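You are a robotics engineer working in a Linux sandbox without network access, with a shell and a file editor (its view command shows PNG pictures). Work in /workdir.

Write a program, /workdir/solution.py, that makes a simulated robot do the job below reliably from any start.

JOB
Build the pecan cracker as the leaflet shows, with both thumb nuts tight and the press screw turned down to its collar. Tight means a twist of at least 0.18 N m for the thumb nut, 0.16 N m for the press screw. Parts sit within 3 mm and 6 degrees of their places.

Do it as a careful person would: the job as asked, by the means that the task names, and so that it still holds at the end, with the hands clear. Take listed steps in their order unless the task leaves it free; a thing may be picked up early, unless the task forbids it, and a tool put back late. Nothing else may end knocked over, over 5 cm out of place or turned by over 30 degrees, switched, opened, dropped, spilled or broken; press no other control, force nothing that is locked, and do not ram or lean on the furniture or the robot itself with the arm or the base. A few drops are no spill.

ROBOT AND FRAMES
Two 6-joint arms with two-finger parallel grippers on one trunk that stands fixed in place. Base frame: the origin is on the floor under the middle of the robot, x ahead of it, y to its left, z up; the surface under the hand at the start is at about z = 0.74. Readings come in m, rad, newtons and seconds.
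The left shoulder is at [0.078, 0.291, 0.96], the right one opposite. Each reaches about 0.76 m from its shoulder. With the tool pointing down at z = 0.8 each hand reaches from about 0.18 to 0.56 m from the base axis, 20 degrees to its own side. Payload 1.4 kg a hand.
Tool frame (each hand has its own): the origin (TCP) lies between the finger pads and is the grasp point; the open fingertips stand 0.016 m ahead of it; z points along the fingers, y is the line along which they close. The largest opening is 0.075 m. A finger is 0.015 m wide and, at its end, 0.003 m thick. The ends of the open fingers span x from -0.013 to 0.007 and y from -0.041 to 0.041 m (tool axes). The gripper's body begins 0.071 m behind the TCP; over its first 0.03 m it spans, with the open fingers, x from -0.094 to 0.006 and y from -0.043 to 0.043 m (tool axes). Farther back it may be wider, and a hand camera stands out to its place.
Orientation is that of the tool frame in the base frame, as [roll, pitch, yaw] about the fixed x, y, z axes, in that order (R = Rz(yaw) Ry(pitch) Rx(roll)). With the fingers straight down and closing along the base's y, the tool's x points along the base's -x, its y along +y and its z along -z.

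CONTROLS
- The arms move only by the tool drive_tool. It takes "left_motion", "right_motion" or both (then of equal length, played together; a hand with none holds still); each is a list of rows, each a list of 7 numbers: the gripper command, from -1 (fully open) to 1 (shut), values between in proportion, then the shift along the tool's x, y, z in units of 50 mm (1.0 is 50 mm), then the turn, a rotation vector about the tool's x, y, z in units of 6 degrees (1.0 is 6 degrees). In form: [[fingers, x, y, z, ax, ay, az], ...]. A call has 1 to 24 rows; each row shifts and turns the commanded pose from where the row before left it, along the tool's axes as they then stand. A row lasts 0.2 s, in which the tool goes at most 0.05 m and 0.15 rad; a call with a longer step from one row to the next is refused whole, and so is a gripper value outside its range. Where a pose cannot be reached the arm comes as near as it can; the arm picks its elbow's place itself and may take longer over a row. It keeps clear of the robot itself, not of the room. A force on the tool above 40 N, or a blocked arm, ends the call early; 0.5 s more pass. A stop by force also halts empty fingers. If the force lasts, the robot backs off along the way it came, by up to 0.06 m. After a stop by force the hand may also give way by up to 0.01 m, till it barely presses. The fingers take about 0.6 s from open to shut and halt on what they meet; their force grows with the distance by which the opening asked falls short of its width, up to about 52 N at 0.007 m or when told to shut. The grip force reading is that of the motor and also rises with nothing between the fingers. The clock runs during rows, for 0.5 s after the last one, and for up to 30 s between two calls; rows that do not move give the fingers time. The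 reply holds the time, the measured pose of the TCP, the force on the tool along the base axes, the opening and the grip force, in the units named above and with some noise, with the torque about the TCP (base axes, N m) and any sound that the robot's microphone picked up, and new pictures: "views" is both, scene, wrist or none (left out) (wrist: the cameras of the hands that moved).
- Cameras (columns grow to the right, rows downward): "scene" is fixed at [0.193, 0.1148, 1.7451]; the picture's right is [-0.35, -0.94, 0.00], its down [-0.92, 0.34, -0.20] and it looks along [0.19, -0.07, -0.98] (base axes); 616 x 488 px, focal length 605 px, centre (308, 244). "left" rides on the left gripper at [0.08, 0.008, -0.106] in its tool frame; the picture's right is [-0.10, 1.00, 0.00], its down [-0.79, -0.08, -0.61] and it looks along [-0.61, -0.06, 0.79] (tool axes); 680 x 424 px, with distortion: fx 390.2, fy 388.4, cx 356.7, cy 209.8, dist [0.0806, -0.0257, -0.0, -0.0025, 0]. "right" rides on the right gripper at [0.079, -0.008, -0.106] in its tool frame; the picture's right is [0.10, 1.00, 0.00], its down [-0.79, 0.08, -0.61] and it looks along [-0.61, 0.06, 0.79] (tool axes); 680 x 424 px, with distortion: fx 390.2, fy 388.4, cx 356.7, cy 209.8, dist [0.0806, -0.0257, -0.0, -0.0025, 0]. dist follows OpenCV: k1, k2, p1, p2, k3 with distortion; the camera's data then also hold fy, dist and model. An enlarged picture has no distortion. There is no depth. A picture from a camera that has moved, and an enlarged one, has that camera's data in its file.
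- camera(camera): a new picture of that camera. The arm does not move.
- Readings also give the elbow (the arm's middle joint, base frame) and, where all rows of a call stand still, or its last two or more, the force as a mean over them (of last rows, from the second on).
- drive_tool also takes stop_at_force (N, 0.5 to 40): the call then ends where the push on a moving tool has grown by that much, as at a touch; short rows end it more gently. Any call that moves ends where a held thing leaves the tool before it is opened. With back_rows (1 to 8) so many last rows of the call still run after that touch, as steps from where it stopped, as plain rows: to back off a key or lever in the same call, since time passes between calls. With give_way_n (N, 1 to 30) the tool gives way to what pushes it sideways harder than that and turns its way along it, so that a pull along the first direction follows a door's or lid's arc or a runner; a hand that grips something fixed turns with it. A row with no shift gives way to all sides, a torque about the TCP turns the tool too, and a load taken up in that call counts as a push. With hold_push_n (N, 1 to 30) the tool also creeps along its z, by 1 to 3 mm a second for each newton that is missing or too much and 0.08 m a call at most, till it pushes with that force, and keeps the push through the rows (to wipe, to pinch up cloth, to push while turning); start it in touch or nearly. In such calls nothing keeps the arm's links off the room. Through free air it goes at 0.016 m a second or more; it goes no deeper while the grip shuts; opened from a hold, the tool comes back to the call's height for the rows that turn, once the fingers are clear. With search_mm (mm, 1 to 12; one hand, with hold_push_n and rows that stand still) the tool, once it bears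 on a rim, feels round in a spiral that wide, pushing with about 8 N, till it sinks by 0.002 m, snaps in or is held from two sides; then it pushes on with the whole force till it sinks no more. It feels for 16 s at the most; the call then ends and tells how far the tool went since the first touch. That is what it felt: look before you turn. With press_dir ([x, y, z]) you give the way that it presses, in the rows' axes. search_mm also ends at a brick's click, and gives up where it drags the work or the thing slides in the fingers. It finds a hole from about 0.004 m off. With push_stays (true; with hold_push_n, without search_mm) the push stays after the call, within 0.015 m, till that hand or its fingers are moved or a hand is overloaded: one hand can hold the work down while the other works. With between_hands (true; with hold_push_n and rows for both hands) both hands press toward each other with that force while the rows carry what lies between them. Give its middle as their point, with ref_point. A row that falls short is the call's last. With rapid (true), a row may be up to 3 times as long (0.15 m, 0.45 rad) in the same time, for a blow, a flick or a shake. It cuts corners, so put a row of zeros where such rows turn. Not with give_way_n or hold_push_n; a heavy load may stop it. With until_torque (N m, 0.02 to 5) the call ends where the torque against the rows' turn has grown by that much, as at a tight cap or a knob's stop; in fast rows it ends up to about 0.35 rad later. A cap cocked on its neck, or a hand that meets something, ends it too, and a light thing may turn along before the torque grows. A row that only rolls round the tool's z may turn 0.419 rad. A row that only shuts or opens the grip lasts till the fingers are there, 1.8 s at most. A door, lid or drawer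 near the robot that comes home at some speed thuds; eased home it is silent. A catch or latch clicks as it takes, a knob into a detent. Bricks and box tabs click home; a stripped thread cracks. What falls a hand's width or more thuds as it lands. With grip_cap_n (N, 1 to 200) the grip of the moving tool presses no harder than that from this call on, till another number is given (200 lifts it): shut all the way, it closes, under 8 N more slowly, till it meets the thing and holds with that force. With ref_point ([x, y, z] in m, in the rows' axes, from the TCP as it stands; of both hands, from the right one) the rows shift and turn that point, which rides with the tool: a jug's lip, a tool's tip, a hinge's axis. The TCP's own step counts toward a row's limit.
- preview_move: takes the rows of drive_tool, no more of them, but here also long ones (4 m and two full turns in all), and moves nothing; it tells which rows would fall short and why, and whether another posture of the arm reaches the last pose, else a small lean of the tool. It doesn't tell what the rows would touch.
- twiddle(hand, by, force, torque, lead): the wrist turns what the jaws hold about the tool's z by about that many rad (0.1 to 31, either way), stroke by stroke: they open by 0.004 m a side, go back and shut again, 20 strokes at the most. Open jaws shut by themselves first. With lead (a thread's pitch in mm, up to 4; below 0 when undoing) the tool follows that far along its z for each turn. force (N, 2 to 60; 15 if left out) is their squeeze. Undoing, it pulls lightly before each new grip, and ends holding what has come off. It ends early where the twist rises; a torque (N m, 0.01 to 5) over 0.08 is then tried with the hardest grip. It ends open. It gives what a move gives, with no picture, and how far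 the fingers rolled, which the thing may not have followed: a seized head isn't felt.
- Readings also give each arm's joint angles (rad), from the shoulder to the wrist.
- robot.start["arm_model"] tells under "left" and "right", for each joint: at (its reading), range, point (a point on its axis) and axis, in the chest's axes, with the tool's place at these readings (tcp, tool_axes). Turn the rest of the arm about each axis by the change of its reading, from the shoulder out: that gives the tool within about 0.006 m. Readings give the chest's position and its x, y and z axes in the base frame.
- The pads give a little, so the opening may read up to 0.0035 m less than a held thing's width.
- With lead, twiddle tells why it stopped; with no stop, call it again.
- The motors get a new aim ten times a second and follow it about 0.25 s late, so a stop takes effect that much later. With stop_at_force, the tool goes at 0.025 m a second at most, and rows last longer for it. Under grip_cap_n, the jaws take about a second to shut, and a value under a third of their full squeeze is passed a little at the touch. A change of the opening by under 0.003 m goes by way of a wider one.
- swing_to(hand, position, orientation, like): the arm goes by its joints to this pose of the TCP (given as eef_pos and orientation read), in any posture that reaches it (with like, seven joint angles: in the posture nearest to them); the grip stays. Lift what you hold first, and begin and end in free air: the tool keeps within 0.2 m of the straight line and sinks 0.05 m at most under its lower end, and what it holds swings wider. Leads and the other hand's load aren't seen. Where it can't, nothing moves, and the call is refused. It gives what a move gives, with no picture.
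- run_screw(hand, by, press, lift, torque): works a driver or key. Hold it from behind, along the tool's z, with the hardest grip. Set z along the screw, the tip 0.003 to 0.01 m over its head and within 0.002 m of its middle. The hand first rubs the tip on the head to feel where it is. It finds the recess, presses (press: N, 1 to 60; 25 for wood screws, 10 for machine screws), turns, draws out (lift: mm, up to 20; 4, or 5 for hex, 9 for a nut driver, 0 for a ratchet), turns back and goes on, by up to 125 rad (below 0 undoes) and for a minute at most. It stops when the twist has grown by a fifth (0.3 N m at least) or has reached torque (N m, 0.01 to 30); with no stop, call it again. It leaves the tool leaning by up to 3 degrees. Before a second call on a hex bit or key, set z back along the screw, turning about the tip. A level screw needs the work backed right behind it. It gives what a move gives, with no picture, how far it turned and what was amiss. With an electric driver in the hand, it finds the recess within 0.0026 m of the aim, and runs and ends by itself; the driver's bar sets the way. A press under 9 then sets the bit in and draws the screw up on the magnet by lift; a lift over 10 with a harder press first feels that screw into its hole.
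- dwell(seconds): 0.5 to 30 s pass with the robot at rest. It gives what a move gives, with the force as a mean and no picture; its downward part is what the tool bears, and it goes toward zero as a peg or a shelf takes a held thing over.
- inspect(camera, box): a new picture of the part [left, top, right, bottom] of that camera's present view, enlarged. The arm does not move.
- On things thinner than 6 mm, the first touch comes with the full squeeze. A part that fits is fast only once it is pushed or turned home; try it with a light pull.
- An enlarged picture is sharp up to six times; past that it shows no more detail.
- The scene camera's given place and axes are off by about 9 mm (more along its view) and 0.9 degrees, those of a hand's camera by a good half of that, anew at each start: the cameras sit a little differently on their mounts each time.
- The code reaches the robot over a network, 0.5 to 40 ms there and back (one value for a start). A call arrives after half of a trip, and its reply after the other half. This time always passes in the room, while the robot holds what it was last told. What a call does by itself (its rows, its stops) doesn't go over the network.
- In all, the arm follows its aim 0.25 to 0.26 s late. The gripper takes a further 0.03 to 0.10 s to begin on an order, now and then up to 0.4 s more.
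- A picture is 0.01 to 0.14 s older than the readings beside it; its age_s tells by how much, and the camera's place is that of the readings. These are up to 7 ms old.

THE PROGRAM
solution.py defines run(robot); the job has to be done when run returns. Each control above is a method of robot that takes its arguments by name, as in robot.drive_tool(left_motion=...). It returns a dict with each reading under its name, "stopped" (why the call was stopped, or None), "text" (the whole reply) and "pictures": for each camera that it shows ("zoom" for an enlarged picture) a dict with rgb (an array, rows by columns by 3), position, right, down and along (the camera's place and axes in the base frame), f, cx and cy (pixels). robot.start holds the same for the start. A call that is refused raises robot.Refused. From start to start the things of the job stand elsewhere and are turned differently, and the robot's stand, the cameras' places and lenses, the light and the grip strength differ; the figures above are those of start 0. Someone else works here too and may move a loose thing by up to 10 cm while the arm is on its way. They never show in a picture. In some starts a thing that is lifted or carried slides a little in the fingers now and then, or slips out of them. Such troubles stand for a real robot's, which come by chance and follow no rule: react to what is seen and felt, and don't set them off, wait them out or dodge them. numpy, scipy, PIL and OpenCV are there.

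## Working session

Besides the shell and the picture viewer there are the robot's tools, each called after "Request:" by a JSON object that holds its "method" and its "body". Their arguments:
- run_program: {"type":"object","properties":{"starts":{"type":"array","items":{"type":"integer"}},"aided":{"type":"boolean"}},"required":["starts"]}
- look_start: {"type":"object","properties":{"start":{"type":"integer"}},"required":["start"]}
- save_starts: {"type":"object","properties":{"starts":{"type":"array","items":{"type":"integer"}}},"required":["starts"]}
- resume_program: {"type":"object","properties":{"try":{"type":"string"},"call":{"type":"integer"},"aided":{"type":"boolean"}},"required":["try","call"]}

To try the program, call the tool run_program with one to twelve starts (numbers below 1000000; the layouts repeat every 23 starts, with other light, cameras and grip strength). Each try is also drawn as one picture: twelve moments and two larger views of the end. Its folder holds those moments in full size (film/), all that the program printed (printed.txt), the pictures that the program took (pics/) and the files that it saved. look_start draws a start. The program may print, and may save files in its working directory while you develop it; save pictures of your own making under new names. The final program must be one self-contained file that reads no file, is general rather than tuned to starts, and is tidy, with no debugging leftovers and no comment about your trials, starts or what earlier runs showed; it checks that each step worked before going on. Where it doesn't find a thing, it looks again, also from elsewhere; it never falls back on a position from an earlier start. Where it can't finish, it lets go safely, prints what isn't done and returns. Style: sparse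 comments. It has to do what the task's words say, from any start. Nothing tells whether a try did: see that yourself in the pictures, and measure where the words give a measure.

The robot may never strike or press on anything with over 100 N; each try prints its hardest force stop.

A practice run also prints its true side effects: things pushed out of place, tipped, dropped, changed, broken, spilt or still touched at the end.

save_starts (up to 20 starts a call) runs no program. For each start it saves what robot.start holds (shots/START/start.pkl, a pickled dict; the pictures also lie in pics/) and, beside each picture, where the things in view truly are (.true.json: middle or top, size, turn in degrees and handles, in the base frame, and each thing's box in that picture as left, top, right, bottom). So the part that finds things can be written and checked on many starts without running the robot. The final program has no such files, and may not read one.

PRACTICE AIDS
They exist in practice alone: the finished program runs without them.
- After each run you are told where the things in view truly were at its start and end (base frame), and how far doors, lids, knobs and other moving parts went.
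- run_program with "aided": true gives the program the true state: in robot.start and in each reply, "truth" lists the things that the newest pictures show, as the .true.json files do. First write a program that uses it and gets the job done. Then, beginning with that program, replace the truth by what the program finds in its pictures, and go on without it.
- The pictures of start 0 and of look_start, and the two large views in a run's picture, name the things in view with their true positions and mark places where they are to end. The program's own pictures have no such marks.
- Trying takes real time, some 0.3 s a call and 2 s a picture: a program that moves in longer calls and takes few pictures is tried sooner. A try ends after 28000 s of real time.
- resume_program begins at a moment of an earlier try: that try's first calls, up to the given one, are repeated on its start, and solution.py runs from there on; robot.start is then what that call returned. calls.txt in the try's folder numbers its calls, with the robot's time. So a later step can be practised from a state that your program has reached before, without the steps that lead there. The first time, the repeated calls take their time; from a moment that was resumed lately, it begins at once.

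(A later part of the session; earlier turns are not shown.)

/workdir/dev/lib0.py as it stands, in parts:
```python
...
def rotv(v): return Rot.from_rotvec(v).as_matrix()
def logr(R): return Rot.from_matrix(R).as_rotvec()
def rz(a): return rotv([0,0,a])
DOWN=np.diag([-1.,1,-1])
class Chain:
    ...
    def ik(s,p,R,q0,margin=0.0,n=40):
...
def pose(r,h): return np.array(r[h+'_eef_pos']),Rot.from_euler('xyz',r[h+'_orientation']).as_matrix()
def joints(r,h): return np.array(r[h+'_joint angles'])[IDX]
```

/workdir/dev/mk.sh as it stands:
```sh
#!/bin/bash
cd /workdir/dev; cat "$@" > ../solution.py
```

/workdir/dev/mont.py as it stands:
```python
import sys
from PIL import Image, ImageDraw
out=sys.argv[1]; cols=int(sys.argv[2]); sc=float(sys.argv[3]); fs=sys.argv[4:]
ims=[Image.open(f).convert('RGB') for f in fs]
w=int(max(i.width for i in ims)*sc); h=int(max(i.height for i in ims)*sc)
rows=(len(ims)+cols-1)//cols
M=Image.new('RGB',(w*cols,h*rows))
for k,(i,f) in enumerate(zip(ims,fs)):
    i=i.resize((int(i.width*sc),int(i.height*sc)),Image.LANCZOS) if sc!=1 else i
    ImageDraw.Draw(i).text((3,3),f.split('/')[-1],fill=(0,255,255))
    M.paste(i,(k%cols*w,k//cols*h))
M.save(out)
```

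View /tmp/a.png

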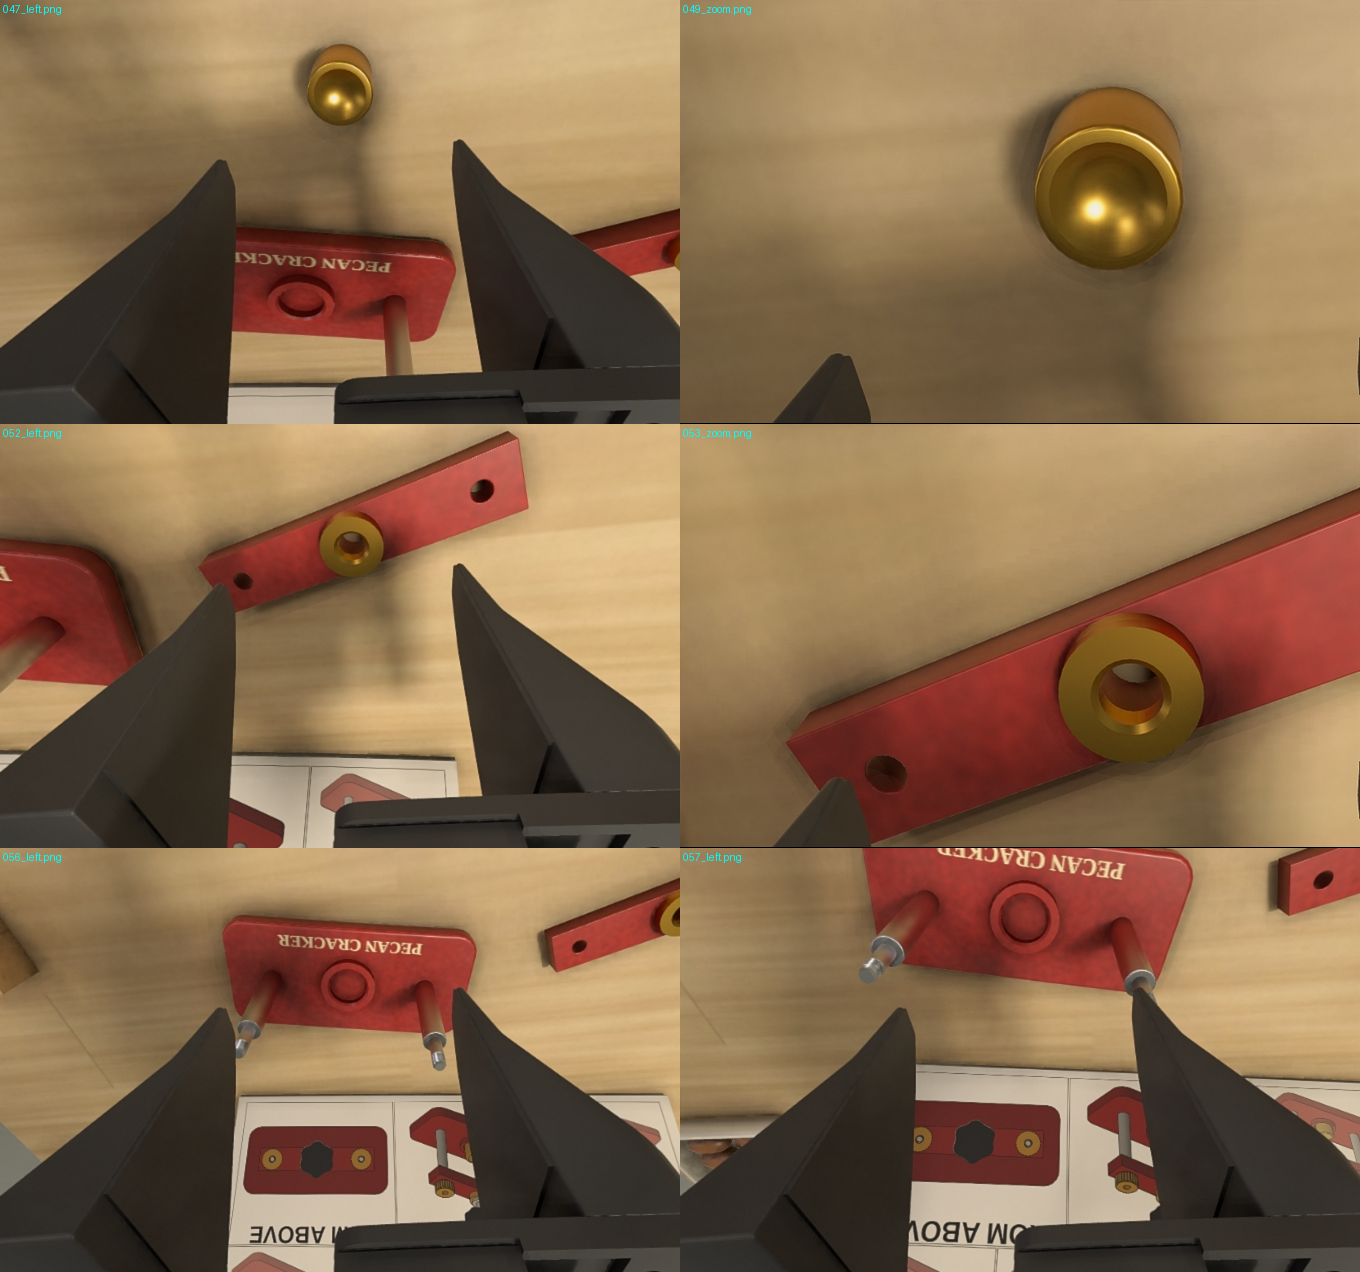

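```bash
cd /workdir/dev; cat > lib1.py <<'E'
LOG=[]
def strip(r):
    return {k:v for k,v in r.items() if k not in('pictures','text','arm_model')}
def tilted(az,tilt,roll=0):
    return rz(az)@rotv([0,-tilt,0])@DOWN@rz(roll)
class Dev:
    def __init__(s,robot):
        s.robot=robot; s.r=robot.start; s.n=0
        s.grip={'left':-1,'right':-1}
        s.cmd={h:pose(s.r,h) for h in s.grip}
        s.C={h:Chain(robot.start['arm_model'][h],np.array([0,0,.96])) for h in s.grip}
        s.cam={}
        for h in s.grip:
            if h not in s.r['pictures']: s.r={**s.r,'pictures':{**s.r['pictures'],**robot.camera(camera=h)['pictures']}}
            pc=s.r['pictures'][h]; p,R=pose(s.r,h)
            s.cam[h]=(R.T@(pc['position']-p),R.T@np.array([pc['right'],pc['down'],pc['along']]).T)
        LOG.append(('start',{},{k:v for k,v in s.r.items() if k!='pictures'},s.r['pictures'],dict(s.cmd)))
    def call(s,name,**kw):
        r=getattr(s.robot,name)(**kw); s.n+=1
        if 'left_eef_pos' in r or 'right_eef_pos' in r: s.r={**s.r,**r}
        s.r['stopped']=r.get('stopped')
        LOG.append((name,kw,strip(s.r),r.get('pictures',{}),dict(s.cmd)))
        return r
    def rows(s,p0,R0,p1,R1,g,v=0.03,w=0.12,n=None):
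        rv=logr(R0.T@R1); d=p1-p0
        n=n or max(1,int(np.ceil(max(np.linalg.norm(d)/v,np.linalg.norm(rv)/w))))
        out=[]
        for i in range(n):
            Ri=R0@rotv(rv*i/n)
            out.append([g,*(Ri.T@d/n/0.05),*(rv/n/np.radians(6))])
        return [[float(x) for x in r] for r in out]
    def go(s,h,p,R,v=0.03,w=0.12,still=0,**kw):
        p0,R0=s.cmd[h]; p=np.array(p,float)
        rows=s.rows(p0,R0,p,R,s.grip[h],v,w)+[[s.grip[h],0,0,0,0,0,0]]*still
        s.cmd[h]=(p,R)
        while rows:
            r=s.call('drive_tool',**{h+'_motion':rows[:24]},**kw); rows=rows[24:]
            if r['stopped']: break
        return r
    def swing(s,h,p,R):
        s.cmd[h]=(np.array(p,float),R)
        return s.call('swing_to',hand=h,position=[float(x) for x in p],orientation=[float(x) for x in Rot.from_matrix(R).as_euler('xyz')])
    def reach(s,h,p,R):
        return s.C[h].ik(np.array(p),R,joints(s.r,h),0.05)[1]<1e-4
    def aim(s,h,pt,R,dist,ray=(0,-.25,1)):
        t,Rc=s.cam[h]; ray=np.array(ray)/np.linalg.norm(ray)
        return np.array(pt)-R@(t+Rc@ray*dist)
    def zoom(s,h,pt,half):
        p,R=pose(s.r,h); t,Rc=s.cam[h]; x=(R@Rc).T@(np.array(pt)-p-R@t)
        u,v=356.7+390*x[0]/x[2],209.8+390*x[1]/x[2]; b=390*half/x[2]
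        return s.call('inspect',camera=h,box=[int(max(0,u-b*1.6)),int(max(0,v-b)),int(min(680,u+b*1.6)),int(min(424,v+b))])
    def show(s,h,tag=''):
        r=s.r; p,R=pose(r,h); pc,Rc=s.cmd[h]
        print(s.n,tag,'t',r['clock'],r[h+'_eef_pos'],'dev',np.round((p-pc)*1e3,1),np.round(np.degrees(logr(R@Rc.T)),1),'F',r[h+'_contact_force'],'T',r[h+'_torque'],'w',r[h+'_gripper_width'],r[h+'_gripper_force'],r.get('stopped') or '')
def save():
    pickle.dump(LOG,open('log.pkl','wb'))
E
cat > e2.py <<'E'
def run(robot):
    D=Dev(robot); rad=np.radians
    try:
        D.go('left',[0.25,0.42,0.97],DOWN); D.show('left')
        h='right'
        nut=np.array([0.29,-0.171,0.748]); scr=np.array([0.28,-0.006,0.777]); base=np.array([0.471,0.098,0.798])
        def shot(h,pt,R,dist,half,via=None):
            p=D.aim(h,pt,R,dist)
            if not D.reach(h,p,R): print('no',pt,p); return
            if via: D.go(h,[*D.cmd[h][0][:2],via],D.cmd[h][1]); D.go(h,[p[0],p[1],via],R)
            D.go(h,p,R,still=3,views='wrist'); D.show(h)
            D.zoom(h,pt,half)
        shot(h,nut,tilted(rad(20),rad(-15)),0.18,0.03,0.9)
        shot(h,scr,tilted(rad(50),rad(20)),0.22,0.055,0.9)
        shot(h,scr,tilted(rad(50),rad(-15)),0.20,0.045,0.9)
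        shot(h,base,tilted(rad(30),rad(15)),0.26,0.075,0.93)
        a=rad(-101); e=np.array([np.cos(a),np.sin(a),0])
        shot(h,base+e*.06+[0,0,.04],tilted(rad(30),rad(25)),0.19,0.03,0.93)
        D.go(h,[0.25,-0.42,0.97],DOWN)
        h='left'
        shot(h,base,tilted(rad(-20),rad(10)),0.28,0.075,0.95)
        shot(h,base-[0,0,.04],tilted(rad(-20),rad(0)),0.24,0.035,0.95)
        shot(h,base-e*.06+[0,0,.04],tilted(rad(-20),rad(25)),0.19,0.03,0.93)
        shot(h,[0.448,0.326,0.752],tilted(rad(10),rad(20)),0.22,0.06,0.93)
        shot(h,[0.337,0.141,0.753],tilted(rad(-40),rad(20)),0.22,0.035,0.93)
        shot(h,nut,tilted(rad(-65),rad(25)),0.24,0.03,0.93)
        D.go('left',[0.25,0.42,0.97],DOWN,views='scene')
    finally: save()
E
./mk.sh lib0.py lib1.py e2.py
```

```text
(no output)
```

Request:
{"method": "run_program", "body": {"starts": [0], "aided": true}}

```text
start 0: the program ran to its end; ended at 56 s after 43 calls; force stops 0; side effects: none; picture: runs/004_start0/film.png
truly, at the start (base frame, m): cracker base middle [0.471, 0.098, 0.798], turned -101.0 degrees; anvil cup middle [0.337, 0.141, 0.753], turned 105.0 degrees; cracker bridge middle [0.448, 0.326, 0.752], turned 106.0 degrees; thumb nut middle [0.237, -0.135, 0.748], turned -167.0 degrees; thumb nut middle [0.29, -0.171, 0.748], turned -50.0 degrees; press screw middle [0.28, -0.006, 0.777], turned 147.0 degrees; oak block middle [0.405, -0.19, 0.76], turned -90.0 degrees; cracker leaflet middle [0.709, 0.162, 0.873], turned -96.0 degrees
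truly, at the end (base frame, m): cracker base middle [0.471, 0.098, 0.798], turned -101.0 degrees; anvil cup middle [0.337, 0.141, 0.753], turned 105.0 degrees; cracker bridge middle [0.448, 0.326, 0.752], turned 106.0 degrees; thumb nut middle [0.237, -0.135, 0.748], turned -167.0 degrees; thumb nut middle [0.29, -0.171, 0.748], turned -50.0 degrees; press screw middle [0.28, -0.006, 0.777], turned 147.0 degrees; oak block middle [0.405, -0.19, 0.76], turned -90.0 degrees
1  t 2.4 [0.2447, 0.4164, 0.9709] dev [-5.3 -3.6  0.9] [0.5 0.8 1.7] F [-1.9, -2.0, 0.3] T [0.01, 0.06, 0.07] w 0.075 0.1 
4  t 6.8 [0.3134, -0.1618, 0.8078] dev [3.  1.6 6.3] [-0.2 -1.1 -0.4] F [-0.7, 0.1, 1.7] T [-0.09, 0.01, -0.06] w 0.0748 0.1 
8  t 11.7 [0.2551, -0.0349, 0.8698] dev [-0.1  3.   7.4] [ 1.   0.6 -0.5] F [1.4, 0.0, 2.8] T [-0.05, 0.12, -0.02] w 0.0748 0.0 
12  t 15.9 [0.2909, 0.0085, 0.8591] dev [-1.7  0.5  8.8] [ 2.8 -2.7 -0.3] F [0.6, 1.6, 2.4] T [-0.05, 0.01, -0.01] w 0.0748 0.0 
no [0.471 0.098 0.798] [0.4226 0.0665 0.9179]
16  t 20.6 [0.433, 0.0273, 0.8803] dev [ -4.9   1.  -19.3] [ 2.4 -1.5  1.1] F [2.1, 1.7, 0.8] T [-0.05, 0.1, 0.08] w 0.0748 0.0 
21  t 29.5 [0.419, 0.1209, 0.9523] dev [ 0.9 -0.3 11.8] [-0.9 -0.8 -0.4] F [0.9, 0.3, 2.6] T [0.02, 0.07, -0.06] w 0.075 0.0 
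25  t 32.9 [0.4497, 0.1066, 0.8725] dev [-6.9  1.1  0.8] [-0.6 -2.3 -0.2] F [4.8, -2.6, 1.2] T [0.0, 0.04, -0.01] w 0.075 0.0 
29  t 36.5 [0.4511, 0.167, 0.9043] dev [-7.7  1.3  3.2] [-0.7 -2.4  0.4] F [1.3, -1.3, 2.2] T [0.04, 0.07, 0.08] w 0.075 0.1 
33  t 40.9 [0.4042, 0.3206, 0.839] dev [-3.9  0.2  0.2] [-1.  -2.6 -0.7] F [0.3, 0.6, 2.0] T [-0.05, 0.05, -0.05] w 0.075 0.2 
37  t 46.3 [0.3035, 0.1706, 0.8365] dev [-3.5  2.7 -3.3] [-0.8 -2.7  1.1] F [-0.2, -0.4, 1.7] T [0.08, 0.08, 0.1] w 0.075 0.1 
41  t 51.9 [0.2603, -0.1128, 0.8493] dev [-5.2  0.5  5. ] [-1.7 -2.   0.3] F [0.1, 0.0, 2.1] T [0.05, 0.07, 0.02] w 0.075 0.1
```

```bash
cd /workdir; d=$(ls -d runs/* | tail -1); cd $d/pics; ls *zoom.png; python3 /workdir/dev/mont.py /tmp/a.png 3 1 *zoom.png
```

```text
006_zoom.png
010_zoom.png
015_zoom.png
020_zoom.png
026_zoom.png
031_zoom.png
036_zoom.png
040_zoom.png
045_zoom.png
050_zoom.png
```

View /tmp/a.png

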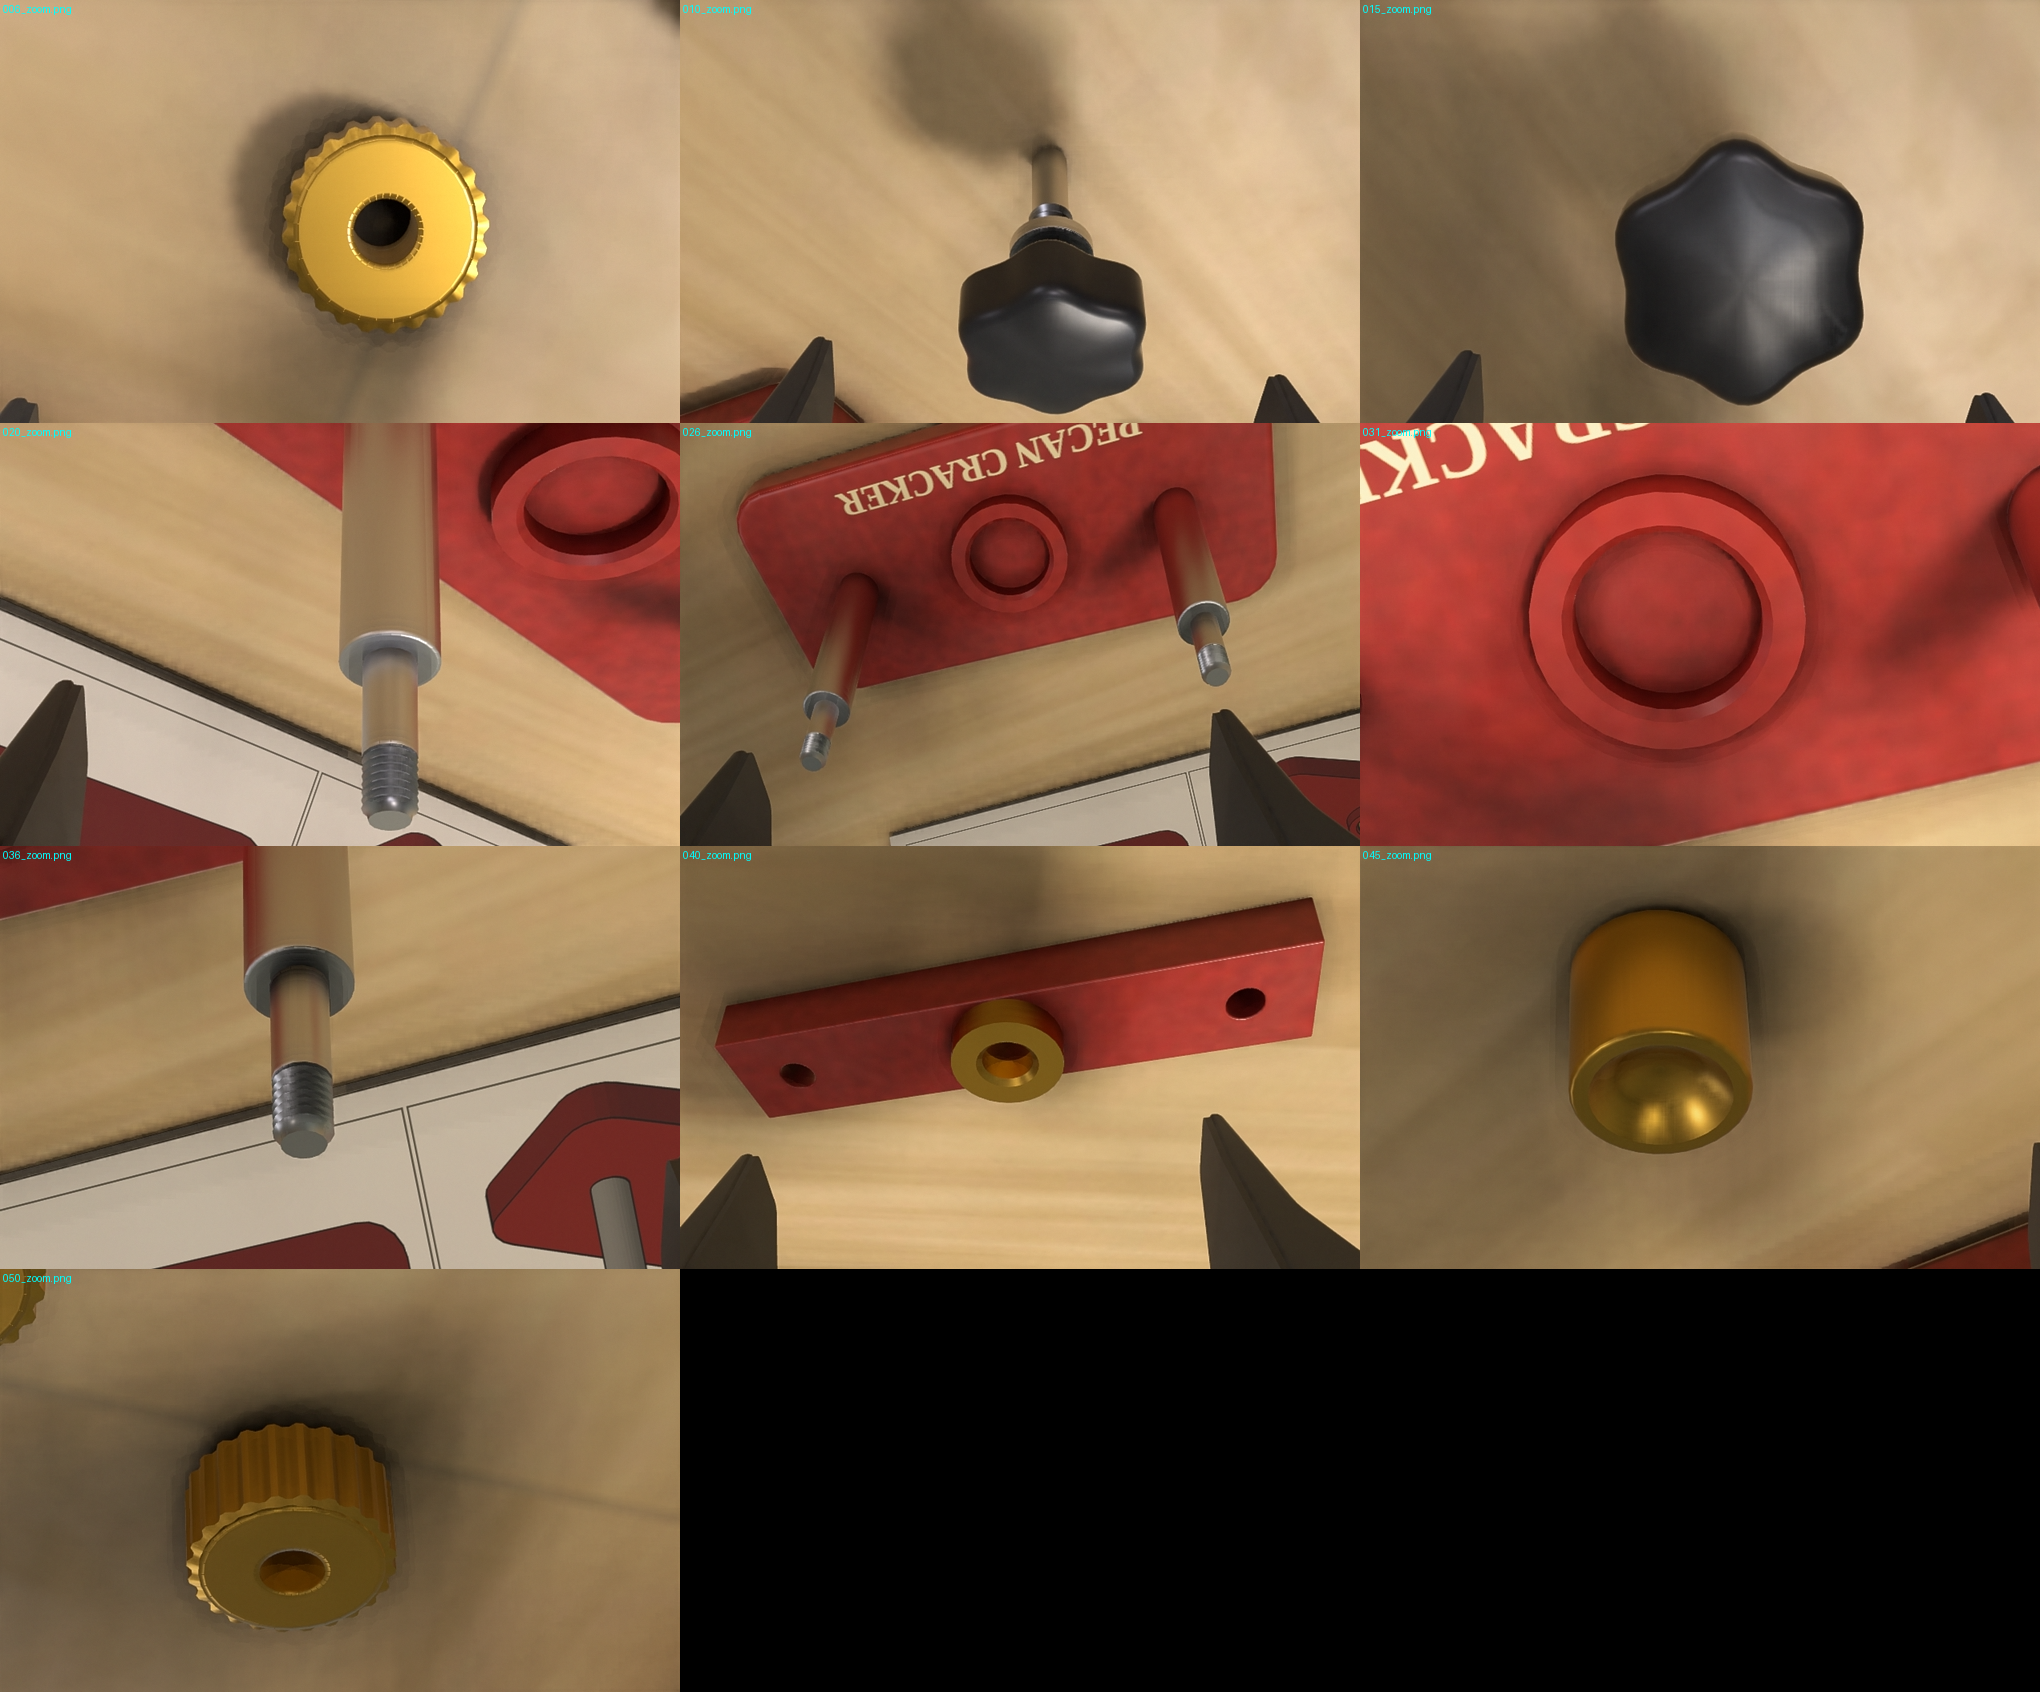

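```bash
cd /workdir/dev; cat > t1.py <<'E'
from lib0 import *
L=pickle.load(open('../runs/004_start0/log.pkl','rb'))
for i,(n,kw,r,p,c) in enumerate(L):
    if p: print(i,n,list(p),[round(v['f']) for v in p.values()])
im=L[21][3]['left']['rgb']
print(im[150:175,300].T)
z=L[22][3]['zoom']['rgb']; print(z[228:250,350].T)
cv2.imwrite('/tmp/a.png',cv2.resize(im[20:200,200:480,::-1],None,fx=4,fy=4,interpolation=cv2.INTER_NEAREST))
E
python3 t1.py
```

```text
0 start ['scene', 'right', 'left'] [605, 390, 390]
4 drive_tool ['right'] [390]
5 inspect ['zoom'] [1278]
8 drive_tool ['right'] [390]
9 inspect ['zoom'] [840]
12 drive_tool ['right'] [390]
13 inspect ['zoom'] [950]
16 drive_tool ['right'] [390]
17 inspect ['zoom'] [1256]
21 drive_tool ['left'] [390]
22 inspect ['zoom'] [796]
25 drive_tool ['left'] [390]
26 inspect ['zoom'] [1434]
29 drive_tool ['left'] [390]
30 inspect ['zoom'] [1354]
33 drive_tool ['left'] [390]
34 inspect ['zoom'] [769]
37 drive_tool ['left'] [390]
38 inspect ['zoom'] [1302]
41 drive_tool ['left'] [390]
42 inspect ['zoom'] [1667]
43 drive_tool ['scene'] [605]
[[157 157 157 159 158 158 160 157 160 160 162 161 162 164 167 169 170 171 174 174 173 174 174 176 179]
 [127 126 127 129 128 128 130 128 131 130 132 131 132 134 138 139 142 143 145 145 145 145 145 147 148]
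 [ 87  87  87  88  88  88  89  86  88  87  89  88  89  91  95  96  98  99 101 101 100 100 100 102 103]]
[[146 148 149 153 154 153 153 154 155 157 159 159 158 157 160 161 162 162 165 165 166 166]
 [121 122 122 125 125 125 125 126 127 128 130 131 130 128 131 132 132 132 134 134 134 134]
 [ 84  85  84  87  88  87  87  87  88  88  89  89  87  84  87  88  88  88  90  91  92  92]]
```

View /tmp/a.png

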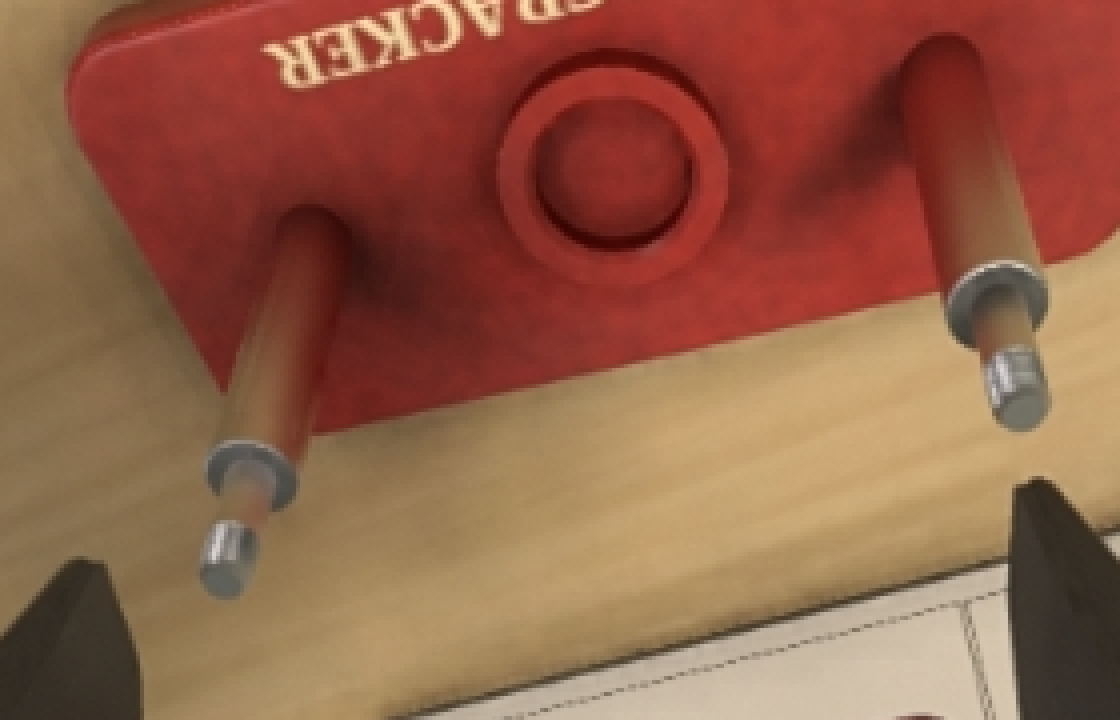

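```bash
cd /workdir/dev; cat > e3.py <<'E'
def run(robot):
    D=Dev(robot); rad=np.radians
    rng=np.random.default_rng(1)
    try:
        D.go('left',[0.2,0.45,0.97],DOWN); D.go('right',[0.2,-0.45,0.97],DOWN,views='scene')
        b=[t for t in D.r['truth'] if t['name']=='cracker base'][0]; B=np.array(b['centre'])
        for h,sy in (('left',.3),('right',-.3)):
            az0=np.arctan2(B[1]-sy,B[0]-.06); n=0
            D.go(h,[.06+.3*np.cos(az0),sy+.3*np.sin(az0),.96],tilted(az0,0))
            for k in range(600):
                R=tilted(az0+rng.uniform(-1.3,1.3),rng.uniform(-.15,.25))@rotv([rng.uniform(-.2,.2),0,0])
                p=D.aim(h,B+[0,0,-.02],R,rng.uniform(.23,.33),(rng.uniform(-.1,.1),rng.uniform(-.3,-.2),1))
                if p[2]<.9 or not D.reach(h,p,R): continue
                D.go(h,p,R,still=3,views='wrist'); n+=1
                if n%4==0:
                    for d in ([.02,0,0],[-.02,0,0],[0,.02,0],[0,-.02,0],[0,0,.02]):
                        D.go(h,p+d,R); D.go(h,p,R,still=3,views='wrist')
                    for d in ([0,0,.15],[0,0,-.15]):
                        D.go(h,p,R@rotv(d)); D.go(h,p,R,still=3,views='wrist')
                if n>=13: break
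            print(h,n)
            for g in (-.5,0,.5,1,-1):
                D.grip[h]=g; D.go(h,*D.cmd[h],still=5,views='wrist'); D.show(h)
            D.go(h,D.cmd[h][0]*[1,1,0]+[0,0,.94],D.cmd[h][1]); D.go(h,[0.2,sy*1.5,0.97],DOWN)
    finally: save()
E
./mk.sh lib0.py lib1.py e3.py
```

```text
(no output)
```

Request:
{"method": "run_program", "body": {"starts": [9,3], "aided": true}}

```text
start 9: the program ran to its end; ended at 214 s after 128 calls; force stops 0; side effects: none; picture: runs/005_start9/film.png
truly, at the start (base frame, m): cracker base middle [0.413, -0.032, 0.798], turned -64.0 degrees; anvil cup middle [0.235, 0.005, 0.753], turned -166.0 degrees; cracker bridge middle [0.275, 0.139, 0.752], turned 102.0 degrees; thumb nut middle [0.276, -0.155, 0.748], turned -3.0 degrees; thumb nut middle [0.421, -0.357, 0.748], turned -94.0 degrees; press screw middle [0.35, -0.244, 0.777], turned -13.0 degrees; oak block middle [0.455, -0.29, 0.76], turned -90.0 degrees; cracker leaflet middle [0.65, 0.049, 0.873], turned -97.0 degrees; whole pecan middle [0.718, -0.279, 0.755], turned -4.0 degrees
truly, at the end (base frame, m): cracker base middle [0.413, -0.032, 0.798], turned -64.0 degrees; anvil cup middle [0.235, 0.005, 0.753], turned -166.0 degrees; cracker bridge middle [0.275, 0.139, 0.752], turned 102.0 degrees; thumb nut middle [0.276, -0.155, 0.748], turned -3.0 degrees; thumb nut middle [0.421, -0.357, 0.748], turned -94.0 degrees; press screw middle [0.35, -0.244, 0.777], turned -13.0 degrees; oak block middle [0.455, -0.29, 0.76], turned -90.0 degrees
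left 13
59  t 97.1 [0.3761, -0.0421, 0.9255] dev [ -1.8   1.1 -12.5] [ 2.   0.7 -1. ] F [7.4, -7.5, 1.7] T [0.14, 0.05, -0.04] w 0.0561 0.1 
60  t 99.0 [0.3758, -0.0421, 0.9251] dev [ -2.1   1.1 -12.9] [ 2.   0.8 -1. ] F [7.3, -7.6, 2.9] T [0.1, 0.0, -0.06] w 0.0377 0.1 
61  t 101.0 [0.3759, -0.0421, 0.9253] dev [ -2.    1.1 -12.7] [ 2.   0.8 -0.8] F [5.3, -4.5, 1.3] T [0.07, -0.03, -0.04] w 0.019 0.1 
62  t 102.9 [0.376, -0.0422, 0.9255] dev [ -1.9   1.  -12.5] [ 2.   0.8 -0.8] F [1.6, -1.8, -1.6] T [0.0, -0.02, -0.11] w 0.0 46.3 
63  t 105.5 [0.376, -0.042, 0.9258] dev [ -1.9   1.2 -12.2] [ 2.   0.8 -0.8] F [3.1, -3.0, -0.3] T [0.04, -0.04, -0.09] w 0.075 0.1 
right 13
122  t 201.3 [0.368, -0.0332, 0.9269] dev [ 0.3 -0.8  4.1] [ 1.  -0.2  0.4] F [-3.5, -3.3, -1.6] T [0.05, 0.04, 0.06] w 0.0559 0.1 
123  t 203.2 [0.368, -0.033, 0.9268] dev [ 0.3 -0.6  4. ] [ 1.  -0.2  0.3] F [-4.3, -3.7, -1.7] T [0.06, -0.02, 0.08] w 0.0379 0.0 
124  t 205.2 [0.3681, -0.0328, 0.9269] dev [ 0.4 -0.4  4.1] [ 1.  -0.2  0.3] F [-4.9, -4.0, -0.8] T [0.08, -0.02, 0.08] w 0.0187 0.1 
125  t 207.1 [0.3681, -0.0327, 0.9269] dev [ 0.4 -0.3  4.1] [ 1.  -0.3  0.3] F [-4.2, -3.4, -1.5] T [0.05, 0.04, 0.05] w 0.0001 46.0 
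126  t 209.2 [0.3681, -0.0325, 0.9269] dev [ 0.4 -0.1  4.1] [ 1.  -0.3  0.3] F [-2.4, -2.5, -1.0] T [0.06, 0.0, 0.04] w 0.0746 0.1

start 3: the program ran to its end; ended at 220 s after 128 calls; force stops 0; side effects: none; picture: runs/005_start3/film.png
truly, at the start (base frame, m): cracker base middle [0.376, -0.011, 0.798], turned -49.0 degrees; anvil cup middle [0.201, 0.083, 0.753], turned 128.0 degrees; cracker bridge middle [0.443, 0.168, 0.752], turned -139.0 degrees; thumb nut middle [0.526, -0.187, 0.748], turned -115.0 degrees; thumb nut middle [0.205, -0.056, 0.748], turned 88.0 degrees; press screw middle [0.217, -0.194, 0.777], turned 120.0 degrees; oak block middle [0.405, -0.24, 0.76], turned -90.0 degrees; cracker leaflet middle [0.639, 0.132, 0.873], turned -87.0 degrees
truly, at the end (base frame, m): cracker base middle [0.376, -0.011, 0.798], turned -49.0 degrees; anvil cup middle [0.201, 0.083, 0.753], turned 128.0 degrees; cracker bridge middle [0.443, 0.168, 0.752], turned -139.0 degrees; thumb nut middle [0.526, -0.187, 0.748], turned -115.0 degrees; thumb nut middle [0.205, -0.056, 0.748], turned 88.0 degrees; press screw middle [0.217, -0.194, 0.777], turned 120.0 degrees; oak block middle [0.405, -0.24, 0.76], turned -90.0 degrees
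left 13
59  t 100.0 [0.3344, 0.0186, 0.9001] dev [-0.  -0.9 -0.4] [ 0.8 -0.4 -0.9] F [2.4, -2.0, 1.0] T [0.04, -0.01, -0.04] w 0.056 0.1 
60  t 102.0 [0.3344, 0.0186, 0.9001] dev [-0.  -0.9 -0.4] [ 0.8 -0.4 -0.7] F [1.7, -0.3, 1.5] T [0.03, -0.02, -0.03] w 0.0372 0.1 
61  t 104.0 [0.3344, 0.0187, 0.9] dev [-0.  -0.8 -0.5] [ 0.8 -0.4 -0.6] F [2.1, -1.2, 0.5] T [0.01, -0.03, -0.03] w 0.0193 0.1 
62  t 105.9 [0.3344, 0.0188, 0.9] dev [-0.  -0.7 -0.5] [ 0.9 -0.3 -0.7] F [1.2, -2.7, 0.8] T [0.01, -0.04, -0.03] w 0.0001 40.7 
63  t 108.0 [0.3344, 0.0189, 0.9] dev [-0.  -0.6 -0.5] [ 0.9 -0.3 -0.7] F [0.3, -1.8, 0.0] T [0.06, 0.01, -0.02] w 0.0748 0.2 
right 13
122  t 207.0 [0.3372, -0.0096, 0.9709] dev [-0.9 -3.2  3.9] [ 0.9 -0.1  0.2] F [-6.9, -6.5, -4.2] T [0.04, -0.01, 0.06] w 0.0562 0.0 
123  t 208.9 [0.3374, -0.0092, 0.971] dev [-0.7 -2.8  4. ] [ 1.  -0.2  0.1] F [-2.8, -1.9, -1.7] T [0.04, 0.03, 0.09] w 0.0377 0.0 
124  t 210.9 [0.3374, -0.0098, 0.9709] dev [-0.7 -3.4  3.9] [ 0.8 -0.2  0. ] F [-5.8, -5.8, -3.4] T [0.08, -0.01, 0.04] w 0.0192 0.0 
125  t 212.8 [0.3375, -0.0095, 0.971] dev [-0.6 -3.1  4. ] [ 0.9 -0.2  0.1] F [-5.4, -5.6, -3.4] T [0.05, -0.02, 0.02] w 0.0 40.6 
126  t 215.4 [0.3378, -0.0095, 0.9713] dev [-0.3 -3.1  4.3] [ 1.  -0.3 -0. ] F [1.9, 0.9, 1.0] T [-0.02, 0.0, -0.02] w 0.0749 0.0
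```

```bash
cd /workdir/dev; cat > t2.py <<'E'
from lib0 import *
ims=[]
for s in range(12):
    d=pickle.load(open(f'../shots/{s}/start.pkl','rb'))
    ims.append(cv2.resize(d['pictures']['left']['rgb'],None,fx=.6,fy=.6,interpolation=cv2.INTER_AREA))
cv2.imwrite('/tmp/a.png',np.vstack([np.hstack(ims[i*4:i*4+4]) for i in range(3)])[...,::-1])
E
python3 t2.py
```

```text
(no output)
```

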